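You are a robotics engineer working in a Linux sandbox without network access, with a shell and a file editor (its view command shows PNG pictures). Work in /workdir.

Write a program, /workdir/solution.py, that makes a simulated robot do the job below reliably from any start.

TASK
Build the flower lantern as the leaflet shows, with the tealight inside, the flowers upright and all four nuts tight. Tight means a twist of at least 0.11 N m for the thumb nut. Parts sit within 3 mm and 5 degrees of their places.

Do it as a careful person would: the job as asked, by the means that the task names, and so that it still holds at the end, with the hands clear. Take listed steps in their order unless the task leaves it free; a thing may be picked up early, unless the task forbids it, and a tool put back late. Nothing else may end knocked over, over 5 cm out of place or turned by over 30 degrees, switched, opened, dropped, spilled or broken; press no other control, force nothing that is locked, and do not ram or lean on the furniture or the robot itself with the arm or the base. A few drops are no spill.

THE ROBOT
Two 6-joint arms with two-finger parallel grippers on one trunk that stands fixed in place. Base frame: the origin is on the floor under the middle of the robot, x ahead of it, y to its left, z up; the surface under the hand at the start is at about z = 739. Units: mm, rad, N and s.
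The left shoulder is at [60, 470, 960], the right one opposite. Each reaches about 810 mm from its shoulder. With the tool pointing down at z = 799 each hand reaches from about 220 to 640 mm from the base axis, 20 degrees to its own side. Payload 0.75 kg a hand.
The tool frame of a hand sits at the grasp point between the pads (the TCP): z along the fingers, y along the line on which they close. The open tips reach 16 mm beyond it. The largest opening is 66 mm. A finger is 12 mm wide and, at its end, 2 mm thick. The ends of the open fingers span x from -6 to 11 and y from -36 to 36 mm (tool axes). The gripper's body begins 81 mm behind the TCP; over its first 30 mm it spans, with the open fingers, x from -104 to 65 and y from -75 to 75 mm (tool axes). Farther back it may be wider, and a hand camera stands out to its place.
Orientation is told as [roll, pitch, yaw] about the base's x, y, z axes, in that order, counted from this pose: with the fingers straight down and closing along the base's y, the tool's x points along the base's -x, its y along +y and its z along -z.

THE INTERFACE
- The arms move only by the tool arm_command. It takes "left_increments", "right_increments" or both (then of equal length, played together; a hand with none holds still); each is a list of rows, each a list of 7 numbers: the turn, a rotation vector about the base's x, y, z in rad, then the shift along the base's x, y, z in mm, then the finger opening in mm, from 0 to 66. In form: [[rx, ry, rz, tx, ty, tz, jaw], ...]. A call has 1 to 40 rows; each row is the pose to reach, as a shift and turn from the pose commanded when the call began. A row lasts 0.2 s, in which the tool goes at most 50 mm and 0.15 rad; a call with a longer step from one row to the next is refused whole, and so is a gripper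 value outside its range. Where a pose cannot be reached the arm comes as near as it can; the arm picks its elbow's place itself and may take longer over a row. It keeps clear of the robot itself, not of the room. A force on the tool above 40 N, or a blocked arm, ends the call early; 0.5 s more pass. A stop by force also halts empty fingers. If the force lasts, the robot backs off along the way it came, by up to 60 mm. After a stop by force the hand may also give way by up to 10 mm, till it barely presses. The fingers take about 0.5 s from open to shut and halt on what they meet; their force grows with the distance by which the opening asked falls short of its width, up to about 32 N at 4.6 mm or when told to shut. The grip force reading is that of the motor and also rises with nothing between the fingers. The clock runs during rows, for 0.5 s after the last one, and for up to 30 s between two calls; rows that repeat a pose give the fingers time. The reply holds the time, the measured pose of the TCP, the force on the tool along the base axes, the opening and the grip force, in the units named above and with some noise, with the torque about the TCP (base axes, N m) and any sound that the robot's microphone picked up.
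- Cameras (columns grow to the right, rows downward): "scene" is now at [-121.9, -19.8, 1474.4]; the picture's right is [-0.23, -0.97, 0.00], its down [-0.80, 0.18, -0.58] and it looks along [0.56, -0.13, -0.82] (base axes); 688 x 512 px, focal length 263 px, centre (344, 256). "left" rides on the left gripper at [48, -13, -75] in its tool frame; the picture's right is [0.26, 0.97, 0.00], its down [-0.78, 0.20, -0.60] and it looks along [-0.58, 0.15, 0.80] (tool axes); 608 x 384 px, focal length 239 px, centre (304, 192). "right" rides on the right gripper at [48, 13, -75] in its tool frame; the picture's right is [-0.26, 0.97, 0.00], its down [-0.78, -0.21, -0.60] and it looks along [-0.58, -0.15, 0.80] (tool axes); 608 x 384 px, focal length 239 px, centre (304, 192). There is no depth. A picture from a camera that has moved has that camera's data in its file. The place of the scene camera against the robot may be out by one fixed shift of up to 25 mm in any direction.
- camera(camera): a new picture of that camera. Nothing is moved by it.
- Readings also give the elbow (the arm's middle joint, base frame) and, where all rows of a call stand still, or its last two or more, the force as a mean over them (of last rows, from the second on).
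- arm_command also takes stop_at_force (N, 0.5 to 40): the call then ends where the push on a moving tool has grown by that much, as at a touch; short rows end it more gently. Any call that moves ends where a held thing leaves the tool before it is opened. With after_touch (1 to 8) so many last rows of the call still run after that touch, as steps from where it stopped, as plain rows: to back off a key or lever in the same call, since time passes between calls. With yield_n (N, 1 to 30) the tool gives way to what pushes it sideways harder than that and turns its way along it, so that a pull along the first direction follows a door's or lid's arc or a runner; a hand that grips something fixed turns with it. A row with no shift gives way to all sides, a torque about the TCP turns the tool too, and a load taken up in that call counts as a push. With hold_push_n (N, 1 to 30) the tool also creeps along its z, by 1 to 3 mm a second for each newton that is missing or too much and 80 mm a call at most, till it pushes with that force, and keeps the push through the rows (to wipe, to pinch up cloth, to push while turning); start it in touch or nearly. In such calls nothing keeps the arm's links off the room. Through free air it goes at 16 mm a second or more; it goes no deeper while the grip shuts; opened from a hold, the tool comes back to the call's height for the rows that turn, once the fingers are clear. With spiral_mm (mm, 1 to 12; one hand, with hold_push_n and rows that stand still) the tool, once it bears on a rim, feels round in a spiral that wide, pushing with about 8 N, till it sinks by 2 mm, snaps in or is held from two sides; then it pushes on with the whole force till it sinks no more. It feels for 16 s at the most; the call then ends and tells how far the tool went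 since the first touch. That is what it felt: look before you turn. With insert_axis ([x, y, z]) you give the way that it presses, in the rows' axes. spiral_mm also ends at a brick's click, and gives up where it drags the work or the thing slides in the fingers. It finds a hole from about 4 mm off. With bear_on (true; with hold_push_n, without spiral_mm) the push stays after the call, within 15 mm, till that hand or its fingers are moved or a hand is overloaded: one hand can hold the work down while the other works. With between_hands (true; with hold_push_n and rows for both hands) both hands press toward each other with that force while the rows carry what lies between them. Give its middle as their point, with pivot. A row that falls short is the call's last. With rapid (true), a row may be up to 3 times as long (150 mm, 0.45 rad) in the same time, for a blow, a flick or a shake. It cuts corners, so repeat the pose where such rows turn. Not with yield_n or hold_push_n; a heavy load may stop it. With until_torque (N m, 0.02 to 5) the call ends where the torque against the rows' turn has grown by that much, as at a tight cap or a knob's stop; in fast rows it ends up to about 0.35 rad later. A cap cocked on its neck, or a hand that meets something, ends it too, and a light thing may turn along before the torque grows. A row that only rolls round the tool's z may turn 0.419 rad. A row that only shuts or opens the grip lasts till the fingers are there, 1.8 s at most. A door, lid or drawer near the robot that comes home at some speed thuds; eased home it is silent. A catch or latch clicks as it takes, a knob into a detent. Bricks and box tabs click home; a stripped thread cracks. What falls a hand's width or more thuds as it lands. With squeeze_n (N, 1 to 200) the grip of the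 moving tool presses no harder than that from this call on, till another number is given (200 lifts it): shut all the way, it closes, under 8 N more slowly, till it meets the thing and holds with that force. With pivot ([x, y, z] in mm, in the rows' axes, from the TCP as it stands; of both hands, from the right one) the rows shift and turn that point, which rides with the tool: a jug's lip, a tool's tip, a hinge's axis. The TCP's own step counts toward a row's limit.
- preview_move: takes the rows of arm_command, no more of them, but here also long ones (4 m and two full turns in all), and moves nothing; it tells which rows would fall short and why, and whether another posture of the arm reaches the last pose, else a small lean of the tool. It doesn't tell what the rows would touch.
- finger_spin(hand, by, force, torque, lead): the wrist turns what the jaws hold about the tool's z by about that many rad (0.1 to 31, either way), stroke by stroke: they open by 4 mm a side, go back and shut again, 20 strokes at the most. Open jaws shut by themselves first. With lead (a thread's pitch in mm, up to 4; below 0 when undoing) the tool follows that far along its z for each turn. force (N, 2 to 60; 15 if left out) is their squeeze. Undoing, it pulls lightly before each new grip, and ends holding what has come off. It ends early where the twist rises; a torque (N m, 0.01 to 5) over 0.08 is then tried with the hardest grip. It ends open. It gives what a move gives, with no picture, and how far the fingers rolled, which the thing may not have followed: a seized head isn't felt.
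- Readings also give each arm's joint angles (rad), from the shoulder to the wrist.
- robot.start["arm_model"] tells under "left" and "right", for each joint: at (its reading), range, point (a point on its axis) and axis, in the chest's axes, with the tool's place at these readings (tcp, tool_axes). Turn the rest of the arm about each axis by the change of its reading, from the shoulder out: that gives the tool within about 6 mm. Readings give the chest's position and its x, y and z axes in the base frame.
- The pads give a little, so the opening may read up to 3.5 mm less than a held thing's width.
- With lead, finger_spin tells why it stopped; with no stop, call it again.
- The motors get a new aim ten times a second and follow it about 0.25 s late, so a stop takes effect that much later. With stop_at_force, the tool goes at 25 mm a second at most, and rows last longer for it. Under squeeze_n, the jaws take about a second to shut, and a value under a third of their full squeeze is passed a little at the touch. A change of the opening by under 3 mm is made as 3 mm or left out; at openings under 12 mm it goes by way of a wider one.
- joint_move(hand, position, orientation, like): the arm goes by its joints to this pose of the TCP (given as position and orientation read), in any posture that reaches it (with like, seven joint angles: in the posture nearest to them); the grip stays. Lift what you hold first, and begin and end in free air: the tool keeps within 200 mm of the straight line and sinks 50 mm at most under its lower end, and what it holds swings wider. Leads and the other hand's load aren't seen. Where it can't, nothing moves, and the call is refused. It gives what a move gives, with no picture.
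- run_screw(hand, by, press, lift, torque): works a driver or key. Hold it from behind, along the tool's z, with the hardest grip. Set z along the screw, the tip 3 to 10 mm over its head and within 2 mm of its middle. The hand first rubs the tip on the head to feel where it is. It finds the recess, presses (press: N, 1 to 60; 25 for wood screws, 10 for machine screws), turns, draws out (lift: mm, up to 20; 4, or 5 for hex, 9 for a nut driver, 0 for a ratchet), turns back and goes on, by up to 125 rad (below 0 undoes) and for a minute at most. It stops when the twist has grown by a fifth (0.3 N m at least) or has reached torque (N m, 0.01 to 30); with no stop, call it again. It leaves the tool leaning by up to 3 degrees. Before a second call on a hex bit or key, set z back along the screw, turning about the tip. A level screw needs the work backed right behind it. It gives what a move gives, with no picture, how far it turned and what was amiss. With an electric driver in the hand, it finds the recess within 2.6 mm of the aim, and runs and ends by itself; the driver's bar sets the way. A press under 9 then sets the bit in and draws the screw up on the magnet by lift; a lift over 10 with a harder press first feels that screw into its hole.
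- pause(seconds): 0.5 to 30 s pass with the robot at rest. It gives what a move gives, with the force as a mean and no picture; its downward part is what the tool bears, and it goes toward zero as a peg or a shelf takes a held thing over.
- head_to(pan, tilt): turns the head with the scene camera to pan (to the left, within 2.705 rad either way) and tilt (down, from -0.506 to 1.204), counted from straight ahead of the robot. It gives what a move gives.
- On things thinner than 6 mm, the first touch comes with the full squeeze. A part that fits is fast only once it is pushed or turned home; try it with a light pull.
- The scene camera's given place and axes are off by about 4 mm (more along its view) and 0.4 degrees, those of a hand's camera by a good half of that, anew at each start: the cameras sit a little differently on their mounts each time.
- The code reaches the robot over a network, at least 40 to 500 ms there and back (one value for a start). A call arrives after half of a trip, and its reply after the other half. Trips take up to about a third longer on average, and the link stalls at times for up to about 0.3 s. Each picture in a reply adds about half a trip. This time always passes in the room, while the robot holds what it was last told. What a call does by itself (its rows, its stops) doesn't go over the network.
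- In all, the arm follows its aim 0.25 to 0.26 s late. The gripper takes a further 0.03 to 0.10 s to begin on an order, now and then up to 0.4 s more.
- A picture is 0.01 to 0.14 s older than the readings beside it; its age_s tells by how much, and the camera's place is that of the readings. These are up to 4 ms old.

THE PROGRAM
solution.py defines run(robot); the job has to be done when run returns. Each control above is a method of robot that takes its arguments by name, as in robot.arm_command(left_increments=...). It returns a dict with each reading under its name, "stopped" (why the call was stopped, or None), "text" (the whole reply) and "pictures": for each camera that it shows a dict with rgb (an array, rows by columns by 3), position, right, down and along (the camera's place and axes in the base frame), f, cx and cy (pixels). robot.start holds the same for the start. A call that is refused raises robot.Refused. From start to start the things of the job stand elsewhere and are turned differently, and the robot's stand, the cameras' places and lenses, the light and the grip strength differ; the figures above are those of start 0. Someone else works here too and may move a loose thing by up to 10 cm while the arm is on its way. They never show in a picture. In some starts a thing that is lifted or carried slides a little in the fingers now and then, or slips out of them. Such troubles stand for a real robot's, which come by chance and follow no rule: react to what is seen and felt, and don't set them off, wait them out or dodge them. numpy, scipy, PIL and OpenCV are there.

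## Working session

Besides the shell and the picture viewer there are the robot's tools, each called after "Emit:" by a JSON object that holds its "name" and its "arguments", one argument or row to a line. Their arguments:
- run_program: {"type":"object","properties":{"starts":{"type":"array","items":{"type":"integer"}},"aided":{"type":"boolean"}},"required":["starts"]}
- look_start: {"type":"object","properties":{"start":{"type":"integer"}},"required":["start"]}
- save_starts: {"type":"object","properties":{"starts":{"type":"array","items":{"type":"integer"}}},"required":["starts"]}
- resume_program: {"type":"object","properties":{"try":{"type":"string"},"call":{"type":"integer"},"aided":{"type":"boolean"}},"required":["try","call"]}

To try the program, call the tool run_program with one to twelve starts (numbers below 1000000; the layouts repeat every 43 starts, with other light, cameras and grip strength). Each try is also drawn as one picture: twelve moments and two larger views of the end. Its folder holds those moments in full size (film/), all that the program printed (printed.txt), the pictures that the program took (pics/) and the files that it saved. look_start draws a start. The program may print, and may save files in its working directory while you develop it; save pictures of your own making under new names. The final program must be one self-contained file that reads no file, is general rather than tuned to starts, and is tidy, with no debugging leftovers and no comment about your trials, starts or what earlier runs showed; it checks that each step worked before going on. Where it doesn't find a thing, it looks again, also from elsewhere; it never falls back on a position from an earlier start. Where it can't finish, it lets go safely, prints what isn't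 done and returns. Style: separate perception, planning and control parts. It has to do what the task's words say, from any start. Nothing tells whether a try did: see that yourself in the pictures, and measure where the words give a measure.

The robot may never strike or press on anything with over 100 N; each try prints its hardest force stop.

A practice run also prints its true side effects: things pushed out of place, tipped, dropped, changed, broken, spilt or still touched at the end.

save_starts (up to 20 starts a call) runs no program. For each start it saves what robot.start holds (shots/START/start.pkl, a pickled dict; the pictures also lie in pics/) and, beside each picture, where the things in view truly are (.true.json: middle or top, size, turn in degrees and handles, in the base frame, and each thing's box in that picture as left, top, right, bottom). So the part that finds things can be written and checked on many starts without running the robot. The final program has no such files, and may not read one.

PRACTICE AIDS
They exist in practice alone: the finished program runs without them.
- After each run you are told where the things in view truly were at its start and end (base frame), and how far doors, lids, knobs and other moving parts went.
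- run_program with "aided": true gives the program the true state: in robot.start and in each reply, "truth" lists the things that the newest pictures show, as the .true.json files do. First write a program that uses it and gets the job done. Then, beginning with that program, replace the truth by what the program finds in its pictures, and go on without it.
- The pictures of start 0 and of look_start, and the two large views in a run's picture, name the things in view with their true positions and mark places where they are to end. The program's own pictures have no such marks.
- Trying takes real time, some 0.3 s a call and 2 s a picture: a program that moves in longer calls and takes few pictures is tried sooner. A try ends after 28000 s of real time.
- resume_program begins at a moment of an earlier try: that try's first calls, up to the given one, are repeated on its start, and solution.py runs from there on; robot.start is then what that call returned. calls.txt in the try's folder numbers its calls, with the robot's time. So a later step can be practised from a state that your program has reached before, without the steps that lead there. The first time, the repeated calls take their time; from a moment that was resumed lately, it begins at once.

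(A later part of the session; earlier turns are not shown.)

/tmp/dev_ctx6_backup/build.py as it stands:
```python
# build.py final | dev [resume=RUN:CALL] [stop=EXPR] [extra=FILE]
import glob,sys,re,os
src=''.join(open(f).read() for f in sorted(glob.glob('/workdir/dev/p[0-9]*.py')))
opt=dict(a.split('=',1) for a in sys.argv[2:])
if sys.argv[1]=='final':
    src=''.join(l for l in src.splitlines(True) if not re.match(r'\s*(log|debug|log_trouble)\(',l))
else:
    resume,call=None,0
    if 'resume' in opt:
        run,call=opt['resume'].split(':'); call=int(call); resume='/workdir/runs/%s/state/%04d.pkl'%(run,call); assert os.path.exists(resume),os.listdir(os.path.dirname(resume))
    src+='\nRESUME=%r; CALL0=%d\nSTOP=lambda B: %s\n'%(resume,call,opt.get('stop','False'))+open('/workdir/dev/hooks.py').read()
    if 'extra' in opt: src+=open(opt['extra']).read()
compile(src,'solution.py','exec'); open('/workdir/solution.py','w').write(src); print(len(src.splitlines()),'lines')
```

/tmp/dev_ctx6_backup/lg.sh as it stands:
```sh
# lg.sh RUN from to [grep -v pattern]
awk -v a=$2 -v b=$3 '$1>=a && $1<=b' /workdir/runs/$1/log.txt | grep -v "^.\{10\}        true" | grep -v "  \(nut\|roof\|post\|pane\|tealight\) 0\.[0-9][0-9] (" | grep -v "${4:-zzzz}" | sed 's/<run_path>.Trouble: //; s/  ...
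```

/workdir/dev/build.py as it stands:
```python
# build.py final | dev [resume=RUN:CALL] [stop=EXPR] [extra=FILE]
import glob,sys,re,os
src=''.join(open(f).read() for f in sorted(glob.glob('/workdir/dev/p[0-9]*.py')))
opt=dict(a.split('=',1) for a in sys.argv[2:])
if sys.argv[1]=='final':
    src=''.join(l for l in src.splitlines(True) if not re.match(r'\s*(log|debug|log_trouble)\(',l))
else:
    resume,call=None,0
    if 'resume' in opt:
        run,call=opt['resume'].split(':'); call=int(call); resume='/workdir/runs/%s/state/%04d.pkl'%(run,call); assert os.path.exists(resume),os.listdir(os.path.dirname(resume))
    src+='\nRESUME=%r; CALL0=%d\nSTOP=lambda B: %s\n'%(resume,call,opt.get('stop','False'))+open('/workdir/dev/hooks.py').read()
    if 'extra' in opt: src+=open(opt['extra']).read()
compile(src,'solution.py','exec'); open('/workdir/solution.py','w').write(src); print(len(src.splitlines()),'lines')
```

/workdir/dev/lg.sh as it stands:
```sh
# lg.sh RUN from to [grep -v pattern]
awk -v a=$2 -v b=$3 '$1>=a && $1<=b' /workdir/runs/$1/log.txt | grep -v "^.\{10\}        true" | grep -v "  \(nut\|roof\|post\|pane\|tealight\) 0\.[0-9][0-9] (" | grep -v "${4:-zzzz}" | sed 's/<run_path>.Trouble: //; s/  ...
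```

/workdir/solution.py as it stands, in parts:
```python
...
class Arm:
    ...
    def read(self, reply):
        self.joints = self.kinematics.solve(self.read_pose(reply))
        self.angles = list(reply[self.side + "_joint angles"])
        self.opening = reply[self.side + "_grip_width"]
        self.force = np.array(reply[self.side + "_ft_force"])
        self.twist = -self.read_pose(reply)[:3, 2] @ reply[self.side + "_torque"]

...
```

```bash
cd /workdir; W=150 bash dev/lg.sh 031_start59 470 570 "step q6\|more q6"; grep -h "   true" runs/031_start59/log.txt | awk '$1>=480 && $1<=570' | cut -c1-110
```

```text
 470 678 gripped [0.5 -0.3 0.5 -1.2 -0.7 2.3] 0.74 462
 472 680 held [-0.1 -0 0.2 -2.1 0.5 -0.8] 0.75 462
 474 683 held [0.2 0.2 -0.1 4.2 0.3 1.3] 0.70 471
 474 683 lantern (360.2 -27.2 750.1 yaw 13.9 tilt 0.2) [-2.5 -1.5 -0.1 -7.8 -1.3 1.2] 0.77 641
 477 687 held [-0.2 -0.2 0 -4.3 0.9 -2.2] 0.71 459
 477 687 lantern (360.2 -27.2 750.1 yaw 13.9 tilt 0.0) [0 0 0 2.6 2.2 -0 ] 0.00 0
 478 688 above [0.2 0.3 -1.4 1.5 0 3.1] [5.8 -9.9 0 ] [-0.62 -1.36 1.07 0.07 -3.46 -0.24]
 479 690 in -8.0 [0.2 1.1 1.5]
 480 692 seat -1.1 [0.5 -0.8 11.1]
 484 696 lantern (361.7 -27.2 749.7 yaw 13.8 tilt 0.3) [1.5 0 -0.4 3.9 -2.9 -0.1] 0.72 895
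 484 696 at seat roof 0 [0 -0 0 -0.4 -2.2 0.5] 0.77 734
 484 696 sites 3.3 [(362, -27)]
 484 696 BUILD nut (283.5 73.6 748.9 yaw 0.0 tilt 5.1) seat 0 left 0
 486 701 locate nut (283.0 74.0 748.4 yaw 0.0 tilt 0.1) [-0.5 0.4 -0.5 85.4 32.5 0 ] 0.74 314
 492 707 at grip [-0.2 0.8 0.5 -0.3 2.3 4.7]
 493 708 width 17.2
 494 708 gripped [-0.6 0.1 0.7 -0.6 8.8 0.3] 0.87 174
 496 710 held [-0.1 0.2 0.2 -0.1 1.3 -1.8] 0.78 177
 498 717 held [-0.2 -0.1 0.3 0.7 2.5 -1.3] 0.76 174
 498 717 lantern (362.0 -26.3 750.2 yaw 14.0 tilt 0.1) [0.3 0.8 0.5 -0.8 3 2.8] 0.82 793
 501 720 held [-0 0.1 0.1 -0.9 1.4 -2 ] 0.70 174
 501 720 lantern (362.2 -25.8 750.7 yaw 14.2 tilt 0.2) [0.2 0.5 0.5 0 -0.9 3.7] 0.61 654
 502 722 above [0.1 0.7 0.3 1.8 -2.5 -3.4] [6.7 -8.6 -1.1] [-0.26 2.09 -2.7 -0.57 1.78 1 ]
 503 725 on rod -6.7 [-6.1 8.1 4.2]
 506 729 held [-0.7 -0.2 -1.8 0.2 1.2 -0.2] 0.73 165
 506 729 height 2.7
 510 734 nut gap 4.10 [1 2.4 1.4] 0.65 [0.21 0.26 16.14]
 514 738 settled [-0.2 -0.2 1.9 -6.5 -1.8 -0 ] [-1.5 1.5 -2.3 -2.5 4 -1.8]
 516 742 turned 10.781851370789859 0.014818506308260928 [4.2 -3.1 1.3] False
 521 748 nut gap 3.23 [1.2 0.3 -0.3] 0.68 [-1.19 2 22.11]
 522 749 settled [-2.2 0.8 -4.1 -4.8 5.7 0 ] [-0.5 0.6 -0.2 -3.5 -1.3 -6.3]
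 524 754 turned 16.168024013983743 0.01693104741007162 [-0.6 1.3 0.5] False
 529 760 nut gap 2.75 [-1.2 0.8 0.1] 0.67 [-1.01 0.96 16.62]
 531 765 turned 21.557857448217636 0.021345530895101193 [2.9 -1.8 -0.3] False
 536 770 nut gap 2.14 [1.5 1 -0 ] 0.65 [-0.43 0.37 17.51]
 538 775 turned 26.939745579801357 0.03741134043194758 [2.3 -2.9 -0.3] False
 543 780 nut gap 1.38 [0.9 0.8 -0.2] 0.64 [-0.67 0.08 17.75]
 545 783 STOP stopped in row 3 (left hand): the torque grew by the amount asked; the commanded pose is now the measured one
 560 795 turned 27.765869689116325 0.17560136403843035 [-5.6 5.4 -0.7] True
 564 799 lantern (363.3 -17.9 750.0 yaw 10.8 tilt 0.1) [-2.3 2.5 -0.7 0.5 2.4 -60.4] 0.54 713
 564 799 lantern (363.3 -17.8 749.9 yaw 10.7 tilt 0.1) [-2.4 2.6 -0.7 0.5 2.6 -61.4] 0.54 709
 564 799 lantern (363.4 -18.4 751.1 yaw 11.0 tilt 0.1) [-2.3 2 0.5 1.5 2.1 -56.3] 0.53 707
 564 799 lantern (362.0 -19.1 753.7 yaw 10.6 tilt 0.3) [-3.6 1.3 3 0.9 8.1 -62.4] 0.56 706
 564 799 lantern (378.0 -26.0 751.9 yaw 27.6 tilt 0.1) [12.3 -5.6 1.3 -0.2 2.4 233.8] 0.36 601
 564 799 lantern (351.6 -8.2 751.7 yaw -5.1 tilt 0.1) [-14.1 12.2 1.1 1.7 2.2 -337 ] 0.30 786
 564 799 lantern (386.4 -27.9 752.0 yaw 36.4 tilt 0.1) [20.7 -7.5 1.3 0.4 2.6 388 ] 0.32 678
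 564 799 lantern (346.4 -1.0 751.8 yaw -14.0 tilt 0.1) [-19.3 19.4 1.1 1.7 2.9 -493.2] 0.28 830
 564 799 lantern (395.5 -28.5 752.3 yaw 45.6 tilt 0.2) [29.8 -8.1 1.6 0.8 0.4 546.9] 0.36 722
 564 799 lantern (343.1 6.0 751.2 yaw -21.9 tilt 0.1) [-22.6 26.4 0.6 1.7 1.8 -629.8] 0.26 874
 564 799 lantern (395.6 -28.4 751.9 yaw 45.6 tilt 0.2) [30 -8 1.3 0.4 -0.2 547.4] 0.36 730
 564 799 lantern (341.2 10.0 751.9 yaw -26.4 tilt 0.1) [-24.4 30.4 1.3 1.6 2.9 -709.4] 0.27 913
 564 799 lantern (401.5 -28.1 752.0 yaw 51.7 tilt 0.1) [35.9 -7.8 1.3 -0.4 1.2 654.3] 0.30 746
 564 799 sites 3.0 [(363, -18)]
 564 799 BUILD nut (345.5 -206.1 752.0 yaw -0.0 tilt 0.6) seat 3 right 0
 567 808 locate nut (344.3 -206.8 752.1 yaw -0.0 tilt 0.1) [-1.2 -0.7 0 -10.4 -0.3 -0 ] 0.92 319
 570 812 at grip [-0.2 -0 0.5 -1.3 3.3 -1.3]
 484  696         true [359.0, -24.0, 809.0] -76.0 0 mine-true [ 2.4 -3.2  0.2]
 486  701         true [280.0, 76.0, 756.0] 56.0 0 mine-true [ 3.  -2.  -1.9]
 496  710         true [282.0, 76.0, 782.0] 55.0 0 mine-true [ 3.3 -3.  -2.8]
 498  717         true [389.0, 22.0, 924.0] -98.0 0 mine-true [ 2.2  0.  -2.5]
 498  717         true [359.0, -24.0, 809.0] -76.0 0 mine-true [ 2.9 -2.3  0.7]
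 501  720         true [388.0, 23.0, 884.0] -97.0 1 mine-true [ 2.  -0.  -2.8]
 501  720         true [359.0, -24.0, 809.0] -76.0 0 mine-true [ 3.  -1.8  1.2]
 506  729         true [390.0, 27.0, 872.0] -48.0 0 mine-true [ 1.1 -1.8 -1.5]
 510  734         true [390.0, 27.0, 872.0] -48.0 0 mine-true [ 1.8 -1.8 -0.4]
 521  748         true [391.0, 27.0, 871.0] 1.0 0 mine-true [ 2.  -1.5 -0.2]
 529  760         true [390.0, 28.0, 871.0] 44.0 0 mine-true [ 1.8 -1.7 -0.7]
 536  770         true [391.0, 29.0, 870.0] 89.0 0 mine-true [ 2.3 -1.6 -0.3]
 543  780         true [392.0, 29.0, 869.0] 134.0 0 mine-true [ 2.3 -0.9 -0.1]
 564  799         true [361.0, -17.0, 809.0] -79.0 0 mine-true [ 2.3 -1.   0.5]
 567  808         true [344.0, -204.0, 756.0] 38.0 0 mine-true [ 0.3 -2.8  1.8]
```

```bash
cd /workdir; sleep 330; cat /tmp/ps_all.txt | cut -c1-220
```

```text
0 r:tea(18,40) T PPPP FFFF R NNN r:n(20,-20) N   29s
1 l:pos(15,15) l:tea(24,50) T PPPP r:n(0,0) r:D(403,-103,0) FFFF R NN l:n(0,0) N l:n(10,-10) N   40s
2 l:D(342,27,26) r:tea(11,-30) T PPPP r:D(341,-13,0) FFFF R NNN r:n(30,-30) N   41s
3 l:tea(20,20) T PPPP FFFF R NNN r:n(14,-40) N   27s
4 l:roo(5,5) r:D(445,-20,-45) T l:D(446,37,0) PPPP r:n(0,0) r:D(447,-141,0) FFFF l:roo(5,5) R NNN r:n(10,-10) N   43s
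5 r:roo(20,20) r:n(0,0) l:D(399,56,-8) T PPPP r:roo(25,25) r:D(399,-103,0) FFFF R NNNN   41s
6 l:roo(0,0) l:D(401,98,39) T PPPP r:n(10,-10) l:D(400,39,0) r:n(0,0) r:n(0,0) r:n(0,0) r:D(399,-119,0) FFFF R NNN r:n(5,-5) N   60s
7 T PPPP l:roo(0,0) l:D(347,-20,0) FFFF R NNN l:n(23,60) N   22s
8 r:n(20,-20) l:D(422,140,5) l:tea(20,20) T PPPP r:n(0,0) r:n(0,0) r:D(402,-139,0) FFFF l:roo(0,0) R NNN l:n(28,60) N   40s
9 r:n(0,0) r:n(0,0) l:D(404,22,18) l:tea(40,40) T PPPP r:n(0,0) r:D(398,-101,0) FFFF R NNNN   46s
10 l:D(468,142,-10) T PPPP r:n(0,0) l:n(0,0) r:n(20,-20) r:D(404,-169,0) FFFF l:roo(5,5) R N l:n(0,0) N l:n(7,-50) N r:n(20,-20) N   48s
11 r:n(0,0) r:n(5,-5) r:D(405,-127,-8) l:tea(28,50) T P l:pos(0,0) P l:pos(5,5) P l:pos(20,20) P FFFF R NNNN   49s
12 r:tea(10,10) T PPPP r:n(0,0) r:n(0,0) r:D(389,-92,0) FFFF R NN r:n(30,60) N r:n(40,-40) N   45s
13 l:roo(0,0) r:n(0,0) r:D(455,-53,-45) T l:roo(0,0) l:D(460,23,0) PPPP r:n(0,0) r:D(439,-135,0) FFFF l:roo(5,5) R NNNN   43s
14 T PPPP r:D(353,-43,0) FFFF R NNN l:n(40,-40) N   25s
15 l:roo(0,0) r:D(305,-5,8) T PPPP FFFF R NNN r:n(20,70) N   31s
16 T PPPP FFFF R NNN l:n(10,-10) r:n(10,-10) N   45s
17 l:D(397,42,-17) T PPPP r:n(0,0) r:D(397,-97,0) FFFF R NNN r:n(2,-40) N   28s
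18 r:n(0,0) r:D(354,-15,-18) T PPPP r:D(338,-53,0) FFFF R NNNN   38s
19 r:D(355,1,6) T PPPP FFFF R NNN r:n(40,-40) N   25s
20 r:n(12,-50) r:D(345,-52,3) T PPPP FFFF R NNNN   29s
21 r:n(0,0) r:n(0,0) r:D(301,-36,-39) T PPPP FFFF R NNNN   35s
22 l:roo(0,0) l:tea(0,0) T r:D(353,10,3) PPPP r:D(349,-65,0) FFFF R NNNN   36s
23 l:D(326,1,35) r:tea(13,-30) T PPPP FFFF R N r:n(7,-50) N r:n(20,-70) N r:n(20,-70) N   52s
24 l:n(0,0) r:D(338,-23,-8) l:tea(8,-30) T PPPP r:D(333,-64,0) FFFF R NN r:n(10,-10) N r:n(40,-40) N   41s
25 l:D(467,116,-8) T PPPP r:n(0,0) r:n(0,0) l:D(392,-83,0) FFFF R NNN r:n(20,-20) N   42s
26 l:D(452,51,0) T r:n(0,0) PPPP r:D(357,-83,0) FFFF R NNN r:n(5,-5) N   35s
27 r:n(0,0) l:D(354,70,18) T PPPP r:n(0,0) r:D(354,-31,0) FFFF R NNN r:n(10,-10) N   46s
28 r:n(0,0) r:D(402,9,-39) l:D(441,67,-36) l:D(465,87,-7) l:D(405,4,-2) l:D(407,64,31) !!!! no place for the lantern lets the hands build in the tealight
      (625.58 -105 751.94 yaw 0 tilt 29) takes 0 alone 6 rough [('r', -90), ('r', 90)] UNDONE 25s
29 l:roo(0,0) r:n(10,-10) l:D(403,98,39) T PPPP l:n(20,-20) r:D(401,-1,0) F F F l:roo(0,0) l:D(422,118,4) r:n(0,0) r:n(0,0) r:D(403,-140,4) F l:roo(0,0) R NNN l:n(0,0) N   48s
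30 T l:D(387,30,8) PPPP r:n(3,-50) r:D(403,-91,0) FFFF R NNN r:n(20,-20) N   34s
31 T r:n(0,0) r:D(401,-121,-33) P l:pos(0,0) P l:pos(5,5) P l:pos(20,20) P FFFF R NNN r:n(20,-20) N   38s
32 l:roo(10,10) l:D(351,20,18) T PPPP r:D(350,-18,0) FFFF R NNN r:n(30,-30) N   36s
33 r:D(296,-12,-8) T PPPP FFFF R NNN l:n(20,-20) N   29s
34 r:roo(15,15) l:n(40,-40) l:D(406,60,2) l:pos(15,15) l:tea(20,20) T PPPP r:roo(25,25) r:n(0,0) r:D(407,-161,0) FFFF R NNN l:n(0,0) N   49s
35 l:roo(0,0) r:n(0,0) l:D(338,-12,15) l:tea(47,70) T PPPP FFFF R NNN r:n(30,-30) N   58s
36 r:roo(25,25) l:D(404,59,2) T PPPP r:roo(25,25) r:n(0,0) r:D(401,-133,0) FFFF R NN r:n(10,-10) N r:n(20,-20) N   52s
37 T PPPP r:n(0,0) r:n(0,0) r:n(7,-50) r:n(0,0) r:D(403,-138,0) FFFF l:roo(0,0) R NNNN   49s
38 r:n(0,0) r:D(347,-50,5) l:tea(20,20) T PPPP FFFF R NNNN   34s
39 r:tea(18,-40) T r:D(305,-15,-41) PPPP FFFF R NNNN   30s
40 l:n(0,0) r:D(358,-8,-18) T PPPP r:D(359,-52,0) FFFF R NNN r:n(20,-70) N   29s
41 r:n(0,0) r:D(352,-11,-18) l:tea(33,-60) T PPPP FFFF R NNN r:n(30,-30) N   42s
42 l:roo(5,5) r:D(394,-21,-6) T PPPP r:D(394,-138,0) FFFF R NN l:n(10,-10) N l:n(20,-20) N   34s
```

```bash
cd /workdir; export OMP_NUM_THREADS=1 OPENBLAS_NUM_THREADS=1; cat dev/smoke.py; timeout 500 python3 dev/smoke.py 2 2>&1 | tail -15
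```

```text
# offline smoke test of the skills with an ideal kinematic robot and perfect fits
import sys; ARGS=sys.argv[1:]; sys.argv=['x']; __name__='m'
src=open('/workdir/dev/plansim.py').read()
exec(src[:src.index('class FakeArm')]); exec(src[src.index('def layout'):src.index('MAPS=')].replace('Builder(None)','Builder(ROBOT)'))
VERB='-v' in ARGS
debug=lambda *a:None
class Refused(Exception): pass
class Robot:
    Refused=Refused
    def __init__(s):
        s.start=pickle.load(open('/workdir/shots/0/start.pkl','rb')); s.rep=dict(s.start); s.t=0; s.n=0
        s.K={k:Kinematics((60,470*SIDES[k],960),np.eye(4)) for k in SIDES}
        s.order={k:pose(s.rep[k+'_position'],tool_axes(*s.rep[k+'_orientation'])) for k in SIDES}; s.q={k:s.K[k].solve(s.order[k]) for k in SIDES}; s.turn=0
    def go(s,k,T):
        c=s.K[k].solve(T); assert c is not None,'unreachable command'
        w=s.K[k].weight_arms(s.q[k]); half=Arm.FRICTION+Arm.LOAD_FRICTION*abs(w); mid=c+Arm.SAG*w
        assert abs(c-s.q[k]).max()<1.0 or s.n<3,(c,s.q[k])
        q=np.clip(s.q[k],mid-half,mid+half); s.turn+=max(0,q[5]-s.q[k][5])*(B.hands[k].arm.jaw==0 and getattr(B.hands[k],'part',0) in (None,) ); s.q[k]=q; P=s.K[k].forward(q)
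        s.rep[k+'_position']=P[:3,3].tolist(); s.rep[k+'_orientation']=Rotation.from_matrix(P[:3,:3]@POINTING_DOWN).as_euler('xyz').tolist()
        s.rep[k+'_torque']=[0,0,min(0.25,max(0,(s.turn-32)*2))]; s.rep['stopped']=None
    def joint_move(s,hand,position,orientation,like): s.order[hand]=pose(position,tool_axes(*orientation)); s.go(hand,s.order[hand]); return dict(s.rep)
    def arm_command(s,until_torque=None,**kw):
        (name,rows),=kw.items(); k=name.split('_')[0]; assert 1<=len(rows)<=40; o=last=s.order[k]; s.n+=1; s.t+=0.2*len(rows)+0.75
        for r in rows:
            T=moved(o,np.r_[r[3:6],r[:3]]); d=difference(T,last); roll=np.linalg.norm(d[:3])<1e-6 and np.linalg.norm(np.cross(d[3:],last[:3,2]))<1e-6
            assert np.linalg.norm(d[:3])<=50 and np.linalg.norm(d[3:])<=(0.419 if roll else 0.15),d
            last=T; s.go(k,T)
        s.order[k]=last; s.rep[k+'_grip_width']=rows[-1][6] or 17.0
        if rows[-1][6]>28: s.turn=0
        return dict(s.rep)
    def camera(s,camera):
        s.t+=0.4; p=dict(s.start['pictures'][camera]); K=B.hands[camera].arm.kinematics; C=K.forward(s.q[camera])@K.mount
        p.update(position=C[:3,3],right=C[:3,0],down=C[:3,1],along=C[:3,2]); return dict(pictures={camera:p})
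fit_shape=lambda shape,guess,spread,*a,**k: Fit(guess,spread,0.95,500)
Hand.holds=lambda s,w: True
for n in [int(a) for a in ARGS if a.isdigit()]:
    ROBOT=Robot(); B=layout(n); B.look_round=lambda: None; t=time.time()
    log_trouble=lambda: __import__('traceback').print_exc()
    B.work((Trouble,)); B.finish((Trouble,)); print(n,B.undone(),'calls',ROBOT.n,'sim %.0f'%ROBOT.t,'%.0fs'%(time.time()-t),flush=True)
2 [] calls 477 sim 896 49s
```

```bash
cd /workdir; export OMP_NUM_THREADS=1 OPENBLAS_NUM_THREADS=1; python3 dev/build.py dev "stop=SPY.t>1700"; python3 -c "import ast;ast.parse(open('/workdir/solution.py').read())"; df -h /workdir | tail -1; du -sh runs
```

```text
2452 lines
/dev/vda        252G  4.1G   78G   6% /
2.0G	runs
```

Emit:
{"name": "run_program", "arguments": {
  "starts": [45,46,50,51,53,54,63,67,72,77,86,109],
  "aided": true
}}

```text
start 45: the program ran to its end; ended at 1215 s after 888 calls; force stops 0; side effects: none; picture: runs/033_start45/film.png
truly, at the start (base frame, mm): lantern base middle [462.0, -32.0, 810.0], turned 71.0 degrees; battery tealight middle [588.0, -161.0, 765.0], turned -146.0 degrees; lantern roof middle [318.0, 189.0, 771.0], turned -40.0 degrees; grooved post middle [525.0, 255.0, 796.0], turned -90.0 degrees; flower pane middle [495.0, -140.0, 793.0], turned 0.0 degrees; grooved post middle [525.0, 183.0, 796.0], turned -90.0 degrees; flower pane middle [495.0, -196.0, 793.0], turned 0.0 degrees; grooved post middle [450.0, 255.0, 796.0], turned -90.0 degrees; flower pane middle [495.0, -252.0, 793.0], turned 0.0 degrees; grooved post middle [450.0, 183.0, 796.0], turned -90.0 degrees; flower pane middle [495.0, -308.0, 793.0], turned 0.0 degrees; thumb nut middle [415.0, -188.0, 756.0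], turned -148.0 degrees; thumb nut middle [320.0, -173.0, 756.0], turned -105.0 degrees; thumb nut middle [556.0, -232.0, 757.0], turned 78.0 degrees; thumb nut middle [330.0, -323.0, 756.0], turned 103.0 degrees; lantern making board middle [425.0, -20.0, 752.0], turned -90.0 degrees
truly, at the end (base frame, mm): lantern base middle [338.0, -66.0, 809.0], turned 36.0 degrees; lantern roof middle [337.0, -66.0, 877.0], turned -55.0 degrees; flower pane middle [360.0, -98.0, 812.0], turned 36.0 degrees; grooved post middle [328.0, -122.0, 810.0], turned -144.0 degrees; flower pane middle [314.0, -34.0, 812.0], turned 36.0 degrees; grooved post middle [282.0, -57.0, 809.0], turned -144.0 degrees; flower pane middle [305.0, -90.0, 812.0], turned 126.0 degrees; grooved post middle [347.0, -10.0, 810.0], turned -144.0 degrees; thumb nut middle [393.0, -75.0, 868.0], turned -7.0 degrees; thumb nut middle [281.0, -57.0, 867.0], turned 7.0 degrees; thumb nut middle [346.0, -10.0, 868.0], turned -78.0 degrees; thumb nut middle [328.0, -122.0, 868.0], turned -113.0 degrees; large blue mat middle [355.0, -510.0, 740.0], turned 174.0 degrees; bag of wadding middle [424.0, -749.0, 775.0]
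The lantern is built.
calls 888 sim 1215 real 3754 cpu 119

start 46: the program ran to its end; ended at 1287 s after 860 calls; force stops 0; side effects: none; picture: runs/033_start46/film.png
truly, at the start (base frame, mm): lantern base middle [307.0, -18.0, 809.0], turned -99.0 degrees; battery tealight middle [523.0, 37.0, 769.0], turned 12.0 degrees; lantern roof middle [302.0, 166.0, 771.0], turned -19.0 degrees; grooved post middle [475.0, 255.0, 796.0], turned -90.0 degrees; flower pane middle [445.0, -140.0, 793.0], turned 0.0 degrees; grooved post middle [475.0, 183.0, 796.0], turned -90.0 degrees; flower pane middle [445.0, -196.0, 793.0], turned 0.0 degrees; grooved post middle [400.0, 255.0, 796.0], turned -90.0 degrees; flower pane middle [445.0, -252.0, 793.0], turned 0.0 degrees; grooved post middle [400.0, 183.0, 796.0], turned -90.0 degrees; flower pane middle [445.0, -308.0, 793.0], turned 0.0 degrees; thumb nut middle [337.0, -199.0, 756.0], turned -39.0 degrees; thumb nut middle [433.0, -44.0, 756.0], turned 175.0 degrees; thumb nut middle [504.0, -323.0, 757.0], turned 21.0 degrees; thumb nut middle [536.0, -246.0, 752.0], turned -30.0 degrees; lantern making board middle [375.0, -20.0, 752.0], turned -90.0 degrees
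truly, at the end (base frame, mm): lantern base middle [302.0, -26.0, 809.0], turned -117.0 degrees; lantern roof middle [302.0, -25.0, 877.0], turned -27.0 degrees; flower pane middle [267.0, -8.0, 812.0], turned 63.0 degrees; grooved post middle [285.0, 28.0, 810.0], turned 153.0 degrees; grooved post middle [249.0, -43.0, 810.0], turned 153.0 degrees; thumb nut middle [320.0, -79.0, 868.0], turned 131.0 degrees; thumb nut middle [285.0, 28.0, 868.0], turned 17.0 degrees; thumb nut middle [356.0, -8.0, 868.0], turned -149.0 degrees; thumb nut middle [248.0, -43.0, 868.0], turned 59.0 degrees; large blue mat middle [305.0, -510.0, 740.0], turned 174.0 degrees; bag of wadding middle [374.0, -749.0, 775.0]; large blue mat middle [580.0, -413.0, 740.0], turned 177.0 degrees
Trouble: the nut is not where it was.
The lantern is built.
calls 860 sim 1287 real 3809 cpu 116

start 50: the program ran to its end; ended at 1118 s after 890 calls; force stops 0; side effects: none; picture: runs/033_start50/film.png
truly, at the start (base frame, mm): lantern base middle [454.0, 101.0, 810.0], turned 107.0 degrees; battery tealight middle [405.0, 291.0, 769.0], turned 77.0 degrees; lantern roof middle [291.0, 10.0, 771.0], turned 12.0 degrees; grooved post middle [525.0, 305.0, 796.0], turned -90.0 degrees; flower pane middle [495.0, -90.0, 793.0], turned 0.0 degrees; grooved post middle [525.0, 233.0, 796.0], turned -90.0 degrees; flower pane middle [495.0, -146.0, 793.0], turned 0.0 degrees; grooved post middle [450.0, 305.0, 796.0], turned -90.0 degrees; flower pane middle [495.0, -202.0, 793.0], turned 0.0 degrees; grooved post middle [450.0, 233.0, 796.0], turned -90.0 degrees; flower pane middle [495.0, -258.0, 793.0], turned 0.0 degrees; thumb nut middle [583.0, 140.0, 752.0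], turned -149.0 degrees; thumb nut middle [385.0, -281.0, 756.0], turned -171.0 degrees; lantern making board middle [425.0, 30.0, 752.0], turned -90.0 degrees; grey silicone mat middle [529.0, 47.0, 741.0], turned 180.0 degrees
truly, at the end (base frame, mm): lantern base middle [345.0, -14.0, 809.0], turned 96.0 degrees; lantern roof middle [345.0, -14.0, 877.0], turned 97.0 degrees; grooved post middle [389.0, -49.0, 810.0], turned -174.0 degrees; grooved post middle [380.0, 31.0, 810.0], turned -174.0 degrees; flower pane middle [306.0, -18.0, 812.0], turned 97.0 degrees; grooved post middle [310.0, -58.0, 810.0], turned -174.0 degrees; grooved post middle [301.0, 22.0, 810.0], turned -174.0 degrees; flower pane middle [385.0, -9.0, 812.0], turned 96.0 degrees; thumb nut middle [380.0, 30.0, 868.0], turned -2.0 degrees; thumb nut middle [309.0, -58.0, 868.0], turned 85.0 degrees; thumb nut middle [389.0, -49.0, 868.0], turned 4.0 degrees; thumb nut middle [300.0, 21.0, 868.0], turned -29.0 degrees; large blue mat middle [355.0, -460.0, 740.0], turned 174.0 degrees; bag of wadding middle [424.0, -699.0, 775.0]; grey parts tray middle [110.0, -620.0, 645.0], turned 180.0 degrees
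The lantern is built.
calls 890 sim 1118 real 3753 cpu 107

start 51: the program ran to its end; ended at 717 s after 390 calls; force stops 0; side effects: none; picture: runs/033_start51/film.png
truly, at the start (base frame, mm): lantern base middle [525.0, 80.0, 810.0], turned -90.0 degrees; battery tealight middle [615.0, 177.0, 769.0], turned 19.0 degrees; lantern roof middle [381.0, 320.0, 771.0], turned -128.0 degrees; grooved post middle [575.0, 355.0, 796.0], turned -90.0 degrees; flower pane middle [545.0, -40.0, 793.0], turned 0.0 degrees; grooved post middle [575.0, 283.0, 796.0], turned -90.0 degrees; flower pane middle [545.0, -96.0, 793.0], turned 0.0 degrees; grooved post middle [500.0, 355.0, 796.0], turned -90.0 degrees; flower pane middle [545.0, -152.0, 793.0], turned 0.0 degrees; grooved post middle [500.0, 283.0, 796.0], turned -90.0 degrees; flower pane middle [545.0, -208.0, 793.0], turned 0.0 degrees; thumb nut middle [635.0, 127.0, 752.0], turned 17.0 degrees; thumb nut middle [397.0, 64.0, 756.0], turned 38.0 degrees; thumb nut middle [456.0, -142.0, 756.0], turned -175.0 degrees; thumb nut middle [380.0, -230.0, 756.0], turned -163.0 degrees; lantern making board middle [475.0, 80.0, 752.0], turned -90.0 degrees
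truly, at the end (base frame, mm): lantern base middle [407.0, 64.0, 809.0], turned -103.0 degrees; battery tealight middle [535.0, 179.0, 769.0], turned 20.0 degrees; lantern roof middle [381.0, 320.0, 771.0], turned -128.0 degrees; grooved post middle [575.0, 355.0, 796.0], turned -90.0 degrees; flower pane middle [545.0, -40.0, 793.0], turned 0.0 degrees; grooved post middle [575.0, 283.0, 796.0], turned -90.0 degrees; flower pane middle [545.0, -96.0, 793.0], turned 0.0 degrees; grooved post middle [500.0, 355.0, 796.0], turned -90.0 degrees; flower pane middle [545.0, -152.0, 793.0], turned 0.0 degrees; grooved post middle [500.0, 283.0, 796.0], turned -90.0 degrees; flower pane middle [545.0, -208.0, 793.0], turned 0.0 degrees; thumb nut middle [635.0, 127.0, 752.0], turned 17.0 degrees; thumb nut middle [343.0, -143.0, 756.0], turned 159.0 degrees; thumb nut middle [456.0, -142.0, 756.0], turned -175.0 degrees; thumb nut middle [380.0, -230.0, 756.0], turned -163.0 degrees; large blue mat middle [405.0, -410.0, 740.0], turned 174.0 degrees
Trouble: the nut isn't seen between the fingers.
Trouble: the grip missed the tealight.
Trouble: the grip missed the tealight.
Trouble: the grip missed the tealight.
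Trouble: the grip missed the tealight.
Not done: 1 x tealight not built in, 4 x post not built in, 4 x pane not built in, 1 x roof not built in, 4 x nut not built in.
calls 390 sim 717 real 1337 cpu 109

start 53: the program ran to its end; ended at 473 s after 298 calls; force stops 0; side effects: ln light broken; picture: runs/033_start53/film.png
truly, at the start (base frame, mm): lantern base middle [510.0, 63.0, 810.0], turned 89.0 degrees; battery tealight middle [342.0, 77.0, 768.0], turned 84.0 degrees; lantern roof middle [382.0, 294.0, 771.0], turned 12.0 degrees; grooved post middle [575.0, 355.0, 796.0], turned -90.0 degrees; flower pane middle [545.0, -40.0, 793.0], turned 0.0 degrees; grooved post middle [575.0, 283.0, 796.0], turned -90.0 degrees; flower pane middle [545.0, -96.0, 793.0], turned 0.0 degrees; grooved post middle [500.0, 355.0, 796.0], turned -90.0 degrees; flower pane middle [545.0, -152.0, 793.0], turned 0.0 degrees; grooved post middle [500.0, 283.0, 796.0], turned -90.0 degrees; flower pane middle [545.0, -208.0, 793.0], turned 0.0 degrees; thumb nut middle [316.0, 147.0, 750.0], turned 103.0 degrees; thumb nut middle [367.0, 17.0, 756.0], turned -121.0 degrees; thumb nut middle [462.0, -145.0, 756.0], turned 31.0 degrees; thumb nut middle [346.0, -189.0, 756.0], turned 113.0 degrees; lantern making board middle [475.0, 80.0, 752.0], turned -90.0 degrees
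truly, at the end (base frame, mm): lantern base middle [471.0, 142.0, 810.0], turned 90.0 degrees; battery tealight middle [343.0, 77.0, 768.0], turned 83.0 degrees; lantern roof middle [382.0, 294.0, 771.0], turned 12.0 degrees; grooved post middle [575.0, 355.0, 796.0], turned -90.0 degrees; flower pane middle [545.0, -40.0, 793.0], turned 0.0 degrees; grooved post middle [575.0, 283.0, 796.0], turned -90.0 degrees; flower pane middle [545.0, -96.0, 793.0], turned 0.0 degrees; grooved post middle [500.0, 355.0, 796.0], turned -90.0 degrees; flower pane middle [545.0, -152.0, 793.0], turned 0.0 degrees; grooved post middle [500.0, 283.0, 796.0], turned -90.0 degrees; flower pane middle [545.0, -208.0, 793.0], turned 0.0 degrees; thumb nut middle [316.0, 147.0, 750.0], turned 103.0 degrees; thumb nut middle [367.0, 17.0, 756.0], turned -121.0 degrees; thumb nut middle [462.0, -145.0, 756.0], turned 31.0 degrees; thumb nut middle [346.0, -189.0, 756.0], turned 113.0 degrees; large blue mat middle [405.0, -410.0, 740.0], turned 174.0 degrees
Trouble: the grip missed the tealight.
Trouble: the grip missed the tealight.
Trouble: the grip missed the tealight.
Trouble: the grip missed the tealight.
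Not done: 1 x tealight not built in, 4 x post not built in, 4 x pane not built in, 1 x roof not built in, 4 x nut not built in.
calls 298 sim 473 real 871 cpu 78

start 54: the program ran to its end; ended at 1702 s after 972 calls; force stops 0; side effects: none; picture: runs/033_start54/film.png
truly, at the start (base frame, mm): lantern base middle [525.0, -70.0, 810.0], turned -90.0 degrees; battery tealight middle [635.0, 245.0, 767.0], turned -130.0 degrees; lantern roof middle [395.0, 116.0, 771.0], turned -133.0 degrees; grooved post middle [575.0, 205.0, 796.0], turned -90.0 degrees; flower pane middle [545.0, -190.0, 793.0], turned 0.0 degrees; grooved post middle [575.0, 133.0, 796.0], turned -90.0 degrees; flower pane middle [545.0, -246.0, 793.0], turned 0.0 degrees; grooved post middle [500.0, 205.0, 796.0], turned -90.0 degrees; flower pane middle [545.0, -302.0, 793.0], turned 0.0 degrees; grooved post middle [500.0, 133.0, 796.0], turned -90.0 degrees; flower pane middle [545.0, -358.0, 793.0], turned 0.0 degrees; thumb nut middle [476.0, -167.0, 756.0], turned -72.0 degrees; thumb nut middle [372.0, -121.0, 756.0], turned 118.0 degrees; thumb nut middle [474.0, -355.0, 756.0], turned -71.0 degrees; thumb nut middle [380.0, -369.0, 756.0], turned -109.0 degrees; lantern making board middle [475.0, -70.0, 752.0], turned -90.0 degrees
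truly, at the end (base frame, mm): lantern base middle [398.0, -137.0, 809.0], turned -107.0 degrees; lantern roof middle [397.0, -137.0, 877.0], turned 163.0 degrees; grooved post middle [370.0, -88.0, 810.0], turned 163.0 degrees; flower pane middle [359.0, -126.0, 812.0], turned 73.0 degrees; grooved post middle [347.0, -164.0, 810.0], turned -107.0 degrees; flower pane middle [436.0, -149.0, 812.0], turned 73.0 degrees; grooved post middle [448.0, -111.0, 810.0], turned -107.0 degrees; flower pane middle [386.0, -176.0, 812.0], turned -17.0 degrees; grooved post middle [424.0, -188.0, 810.0], turned 163.0 degrees; thumb nut middle [447.0, -111.0, 868.0], turned 169.0 degrees; thumb nut middle [371.0, -88.0, 868.0], turned -43.0 degrees; thumb nut middle [347.0, -164.0, 868.0], turned 173.0 degrees; thumb nut middle [424.0, -187.0, 868.0], turned -13.0 degrees; large blue mat middle [405.0, -560.0, 740.0], turned 174.0 degrees
Trouble: the nut is not where it was.
The lantern is built.
calls 972 sim 1702 real 4668 cpu 143

start 63: the program ran to its end; ended at 1683 s after 1091 calls; force stops 0; side effects: none; picture: runs/033_start63/film.png
truly, at the start (base frame, mm): lantern base middle [427.0, -33.0, 810.0], turned -129.0 degrees; battery tealight middle [351.0, 282.0, 768.0], turned -36.0 degrees; lantern roof middle [294.0, 160.0, 771.0], turned -87.0 degrees; grooved post middle [525.0, 255.0, 796.0], turned -90.0 degrees; flower pane middle [495.0, -140.0, 793.0], turned 0.0 degrees; grooved post middle [525.0, 183.0, 796.0], turned -90.0 degrees; flower pane middle [495.0, -196.0, 793.0], turned 0.0 degrees; grooved post middle [450.0, 255.0, 796.0], turned -90.0 degrees; flower pane middle [495.0, -252.0, 793.0], turned 0.0 degrees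; grooved post middle [450.0, 183.0, 796.0], turned -90.0 degrees; flower pane middle [495.0, -308.0, 793.0], turned 0.0 degrees; thumb nut middle [266.0, -45.0, 750.0], turned -141.0 degrees; thumb nut middle [439.0, 132.0, 756.0], turned -132.0 degrees; thumb nut middle [322.0, -223.0, 756.0], turned 135.0 degrees; thumb nut middle [407.0, -257.0, 756.0], turned 82.0 degrees; lantern making board middle [425.0, -20.0, 752.0], turned -90.0 degrees
truly, at the end (base frame, mm): lantern base middle [339.0, -101.0, 809.0], turned -97.0 degrees; lantern roof middle [339.0, -100.0, 877.0], turned -97.0 degrees; flower pane middle [299.0, -96.0, 812.0], turned 83.0 degrees; grooved post middle [304.0, -56.0, 810.0], turned -97.0 degrees; grooved post middle [294.0, -135.0, 810.0], turned -97.0 degrees; flower pane middle [334.0, -140.0, 812.0], turned -7.0 degrees; grooved post middle [373.0, -145.0, 810.0], turned -7.0 degrees; thumb nut middle [303.0, -56.0, 868.0], turned 98.0 degrees; thumb nut middle [294.0, -135.0, 867.0], turned 43.0 degrees; thumb nut middle [383.0, -66.0, 868.0], turned -17.0 degrees; thumb nut middle [373.0, -145.0, 868.0], turned -103.0 degrees; large blue mat middle [355.0, -510.0, 740.0], turned 174.0 degrees; bag of wadding middle [424.0, -749.0, 775.0]
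Trouble: the grip missed the nut.
Trouble: the grip missed the nut.
Trouble: the lantern is not where it was.
The lantern is built.
calls 1091 sim 1683 real 4697 cpu 130

start 67: the program ran to its end; ended at 2010 s after 1859 calls; force stops 0; side effects: none; picture: runs/033_start67/film.png
truly, at the start (base frame, mm): lantern base middle [460.0, -2.0, 810.0], turned -14.0 degrees; battery tealight middle [587.0, 189.0, 766.0], turned 38.0 degrees; lantern roof middle [342.0, 288.0, 771.0], turned -73.0 degrees; grooved post middle [525.0, 305.0, 796.0], turned -90.0 degrees; flower pane middle [495.0, -90.0, 793.0], turned 0.0 degrees; grooved post middle [525.0, 233.0, 796.0], turned -90.0 degrees; flower pane middle [495.0, -146.0, 793.0], turned 0.0 degrees; grooved post middle [450.0, 305.0, 796.0], turned -90.0 degrees; flower pane middle [495.0, -202.0, 793.0], turned 0.0 degrees; grooved post middle [450.0, 233.0, 796.0], turned -90.0 degrees; flower pane middle [495.0, -258.0, 793.0], turned 0.0 degrees; thumb nut middle [329.0, 22.0, 756.0], turned -105.0 degrees; thumb nut middle [573.0, -37.0, 757.0], turned -54.0 degrees; thumb nut middle [425.0, -247.0, 756.0], turned -17.0 degrees; thumb nut middle [605.0, -272.0, 747.0], turned 111.0 degrees; lantern making board middle [425.0, 30.0, 752.0], turned -90.0 degrees
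truly, at the end (base frame, mm): lantern base middle [347.0, -72.0, 809.0], turned -45.0 degrees; lantern roof middle [346.0, -71.0, 877.0], turned -135.0 degrees; grooved post middle [404.0, -71.0, 810.0], turned -135.0 degrees; flower pane middle [319.0, -43.0, 812.0], turned 44.0 degrees; grooved post middle [347.0, -15.0, 810.0], turned -135.0 degrees; flower pane middle [374.0, -100.0, 812.0], turned 45.0 degrees; grooved post middle [290.0, -72.0, 810.0], turned -135.0 degrees; flower pane middle [318.0, -100.0, 812.0], turned -45.0 degrees; grooved post middle [347.0, -129.0, 810.0], turned -135.0 degrees; thumb nut middle [346.0, -15.0, 868.0], turned -5.0 degrees; thumb nut middle [573.0, -37.0, 757.0], turned -54.0 degrees; thumb nut middle [403.0, -71.0, 868.0], turned -122.0 degrees; thumb nut middle [290.0, -71.0, 868.0], turned -165.0 degrees; large blue mat middle [355.0, -460.0, 740.0], turned 174.0 degrees; bag of wadding middle [424.0, -699.0, 775.0]; grey parts tray middle [110.0, -620.0, 645.0], turned 180.0 degrees
Trouble: the lantern is not where it was.
Trouble: the nut doesn't get tight.
Trouble: the nut doesn't get tight.
stopped
calls 1859 sim 2010 real 6024 cpu 145

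start 72: the program ran to its end; ended at 1497 s after 840 calls; force stops 0; side effects: none; picture: runs/033_start72/film.png
truly, at the start (base frame, mm): lantern base middle [525.0, 80.0, 810.0], turned -90.0 degrees; battery tealight middle [311.0, -27.0, 764.0], turned 84.0 degrees; lantern roof middle [349.0, 136.0, 771.0], turned 112.0 degrees; grooved post middle [575.0, 355.0, 796.0], turned -90.0 degrees; flower pane middle [545.0, -40.0, 793.0], turned 0.0 degrees; grooved post middle [575.0, 283.0, 796.0], turned -90.0 degrees; flower pane middle [545.0, -96.0, 793.0], turned 0.0 degrees; grooved post middle [500.0, 355.0, 796.0], turned -90.0 degrees; flower pane middle [545.0, -152.0, 793.0], turned 0.0 degrees; grooved post middle [500.0, 283.0, 796.0], turned -90.0 degrees; flower pane middle [545.0, -208.0, 793.0], turned 0.0 degrees; thumb nut middle [385.0, 17.0, 756.0], turned -63.0 degrees; thumb nut middle [375.0, -81.0, 756.0], turned -100.0 degrees; thumb nut middle [465.0, -119.0, 756.0], turned 164.0 degrees; thumb nut middle [409.0, -154.0, 756.0], turned 149.0 degrees; lantern making board middle [475.0, 80.0, 752.0], turned -90.0 degrees
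truly, at the end (base frame, mm): lantern base middle [288.0, -80.0, 804.0], turned 114.0 degrees; lantern roof middle [276.0, -81.0, 873.0], turned -66.0 degrees; grooved post middle [236.0, -61.0, 794.0], turned 25.0 degrees; grooved post middle [307.0, -27.0, 813.0], turned 38.0 degrees; flower pane middle [303.0, -117.0, 809.0], turned -155.0 degrees; grooved post middle [268.0, -134.0, 801.0], turned 25.0 degrees; grooved post middle [340.0, -100.0, 814.0], turned 25.0 degrees; flower pane middle [251.0, -98.0, 800.0], turned -66.0 degrees; thumb nut middle [401.0, -281.0, 745.0], turned 87.0 degrees; thumb nut middle [354.0, -279.0, 745.0], turned 170.0 degrees; thumb nut middle [459.0, -278.0, 745.0], turned 142.0 degrees; thumb nut middle [330.0, -100.0, 872.0], turned 52.0 degrees; large blue mat middle [405.0, -410.0, 740.0], turned 174.0 degrees; bag of wadding middle [474.0, -649.0, 775.0]; grey parts tray middle [160.0, -570.0, 645.0], turned 180.0 degrees; foam sheet pack middle [155.0, -680.0, 688.0], turned 180.0 degrees
Trouble: the lantern is not where it was.
Trouble: the lantern's base was not found.
Trouble: the lantern's base was not found.
Trouble: the lantern's base was not found.
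Not done: 3 x nut not built in.
calls 840 sim 1497 real 3559 cpu 158

start 77: the program ran to its end; ended at 824 s after 429 calls; force stops 0; side effects: none; picture: runs/033_start77/film.png
truly, at the start (base frame, mm): lantern base middle [525.0, -20.0, 810.0], turned -90.0 degrees; battery tealight middle [621.0, 146.0, 769.0], turned -79.0 degrees; lantern roof middle [390.0, 43.0, 771.0], turned -2.0 degrees; grooved post middle [575.0, 255.0, 796.0], turned -90.0 degrees; flower pane middle [545.0, -140.0, 793.0], turned 0.0 degrees; grooved post middle [575.0, 183.0, 796.0], turned -90.0 degrees; flower pane middle [545.0, -196.0, 793.0], turned 0.0 degrees; grooved post middle [500.0, 255.0, 796.0], turned -90.0 degrees; flower pane middle [545.0, -252.0, 793.0], turned 0.0 degrees; grooved post middle [500.0, 183.0, 796.0], turned -90.0 degrees; flower pane middle [545.0, -308.0, 793.0], turned 0.0 degrees; thumb nut middle [353.0, 193.0, 756.0], turned 162.0 degrees; thumb nut middle [500.0, 102.0, 756.0], turned 49.0 degrees; thumb nut middle [414.0, -318.0, 756.0], turned -57.0 degrees; bag of wadding middle [474.0, -749.0, 775.0]; large blue mat middle [405.0, -510.0, 740.0], turned 174.0 degrees
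truly, at the end (base frame, mm): lantern base middle [405.0, 57.0, 809.0], turned -97.0 degrees; battery tealight middle [416.0, 202.0, 768.0], turned -65.0 degrees; lantern roof middle [373.0, -199.0, 771.0], turned -1.0 degrees; grooved post middle [575.0, 255.0, 796.0], turned -90.0 degrees; flower pane middle [545.0, -140.0, 793.0], turned 0.0 degrees; grooved post middle [352.0, 277.0, 796.0], turned -117.0 degrees; flower pane middle [545.0, -196.0, 793.0], turned 0.0 degrees; grooved post middle [500.0, 255.0, 796.0], turned -90.0 degrees; flower pane middle [545.0, -252.0, 793.0], turned 0.0 degrees; grooved post middle [500.0, 183.0, 796.0], turned -90.0 degrees; flower pane middle [545.0, -308.0, 793.0], turned 0.0 degrees; thumb nut middle [353.0, 193.0, 756.0], turned 162.0 degrees; thumb nut middle [343.0, -115.0, 756.0], turned -41.0 degrees; thumb nut middle [470.0, -331.0, 756.0], turned 9.0 degrees; thumb nut middle [414.0, -318.0, 756.0], turned -57.0 degrees; large blue mat middle [405.0, -510.0, 740.0], turned 174.0 degrees
Trouble: the grip missed the tealight.
Trouble: the grip missed the tealight.
Trouble: the grip missed the tealight.
Trouble: the grip missed the tealight.
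Not done: 1 x tealight not built in, 4 x post not built in, 4 x pane not built in, 1 x roof not built in, 4 x nut not built in.
calls 429 sim 824 real 1509 cpu 122

start 86: the program ran to its end; ended at 896 s after 661 calls; force stops 0; side effects: ln pane1 is still touched; ln pane1 does not stay where it was left; picture: runs/033_start86/film.png
truly, at the start (base frame, mm): lantern base middle [366.0, -72.0, 810.0], turned -86.0 degrees; battery tealight middle [210.0, -55.0, 763.0], turned 157.0 degrees; lantern roof middle [274.0, 129.0, 771.0], turned -47.0 degrees; grooved post middle [475.0, 155.0, 796.0], turned -90.0 degrees; flower pane middle [445.0, -240.0, 793.0], turned 0.0 degrees; grooved post middle [475.0, 83.0, 796.0], turned -90.0 degrees; flower pane middle [445.0, -296.0, 793.0], turned 0.0 degrees; grooved post middle [400.0, 155.0, 796.0], turned -90.0 degrees; flower pane middle [445.0, -352.0, 793.0], turned 0.0 degrees; grooved post middle [400.0, 83.0, 796.0], turned -90.0 degrees; flower pane middle [445.0, -408.0, 793.0], turned 0.0 degrees; thumb nut middle [362.0, -312.0, 756.0], turned -13.0 degrees; thumb nut middle [512.0, -44.0, 757.0], turned 56.0 degrees; thumb nut middle [337.0, -397.0, 756.0], turned 170.0 degrees; thumb nut middle [272.0, -432.0, 756.0], turned -141.0 degrees; lantern making board middle [375.0, -120.0, 752.0], turned -90.0 degrees
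truly, at the end (base frame, mm): lantern base middle [316.0, -44.0, 809.0], turned -74.0 degrees; battery tealight middle [316.0, -45.0, 788.0], turned 85.0 degrees; lantern roof middle [274.0, 129.0, 771.0], turned -47.0 degrees; grooved post middle [267.0, -17.0, 810.0], turned -163.0 degrees; flower pane middle [445.0, -241.0, 793.0], turned 0.0 degrees; grooved post middle [344.0, 5.0, 810.0], turned -164.0 degrees; flower pane middle [429.0, -407.0, 822.0], turned 0.0 degrees; grooved post middle [366.0, -71.0, 810.0], turned -164.0 degrees; flower pane middle [305.0, -6.0, 812.0], turned 16.0 degrees; grooved post middle [289.0, -94.0, 810.0], turned -74.0 degrees; flower pane middle [355.0, -33.0, 813.0], turned 106.0 degrees; thumb nut middle [362.0, -312.0, 756.0], turned -13.0 degrees; thumb nut middle [512.0, -45.0, 757.0], turned 56.0 degrees; thumb nut middle [337.0, -397.0, 756.0], turned 170.0 degrees; thumb nut middle [272.0, -432.0, 756.0], turned -141.0 degrees; large blue mat middle [580.0, -513.0, 740.0], turned 177.0 degrees
Trouble: the pane isn't seen between the fingers.
Trouble: the lantern is not where it was.
Trouble: the pane isn't seen between the fingers.
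Trouble: the pane isn't seen between the fingers.
Trouble: the pane isn't seen between the fingers.
Not done: 2 x pane not built in, 1 x roof not built in, 4 x nut not built in.
calls 661 sim 896 real 2865 cpu 108

start 109: the program ran to its end; ended at 2197 s after 1768 calls; force stops 0; side effects: none; picture: runs/033_start109/film.png
truly, at the start (base frame, mm): lantern base middle [425.0, -20.0, 810.0], turned -90.0 degrees; battery tealight middle [540.0, -110.0, 765.0], turned -177.0 degrees; lantern roof middle [305.0, 281.0, 771.0], turned 19.0 degrees; grooved post middle [475.0, 255.0, 796.0], turned -90.0 degrees; flower pane middle [445.0, -140.0, 793.0], turned 0.0 degrees; grooved post middle [475.0, 183.0, 796.0], turned -90.0 degrees; flower pane middle [445.0, -196.0, 793.0], turned 0.0 degrees; grooved post middle [400.0, 255.0, 796.0], turned -90.0 degrees; flower pane middle [445.0, -252.0, 793.0], turned 0.0 degrees; grooved post middle [400.0, 183.0, 796.0], turned -90.0 degrees; flower pane middle [445.0, -308.0, 793.0], turned 0.0 degrees; thumb nut middle [217.0, -113.0, 750.0], turned 86.0 degrees; thumb nut middle [380.0, -118.0, 756.0], turned 48.0 degrees; thumb nut middle [538.0, -252.0, 751.0], turned -89.0 degrees; thumb nut middle [538.0, -297.0, 751.0], turned -84.0 degrees; lantern making board middle [375.0, -20.0, 752.0], turned -90.0 degrees
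truly, at the end (base frame, mm): lantern base middle [330.0, 5.0, 810.0], turned -53.0 degrees; lantern roof middle [329.0, 4.0, 877.0], turned 37.0 degrees; grooved post middle [321.0, -51.0, 810.0], turned -142.0 degrees; flower pane middle [363.0, 28.0, 813.0], turned 126.0 degrees; grooved post middle [274.0, 13.0, 810.0], turned -143.0 degrees; flower pane middle [298.0, -19.0, 812.0], turned 126.0 degrees; grooved post middle [338.0, 61.0, 810.0], turned -143.0 degrees; flower pane middle [307.0, 37.0, 812.0], turned 37.0 degrees; thumb nut middle [273.0, 13.0, 868.0], turned -35.0 degrees; thumb nut middle [385.0, -4.0, 868.0], turned -35.0 degrees; thumb nut middle [538.0, -252.0, 751.0], turned -89.0 degrees; thumb nut middle [337.0, 61.0, 868.0], turned 178.0 degrees; large blue mat middle [305.0, -510.0, 740.0], turned 174.0 degrees; bag of wadding middle [374.0, -749.0, 775.0]; large blue mat middle [580.0, -413.0, 740.0], turned 177.0 degrees
Trouble: the nut doesn't get tight.
Trouble: the nut doesn't get tight.
stopped
calls 1768 sim 2197 real 6665 cpu 129
```

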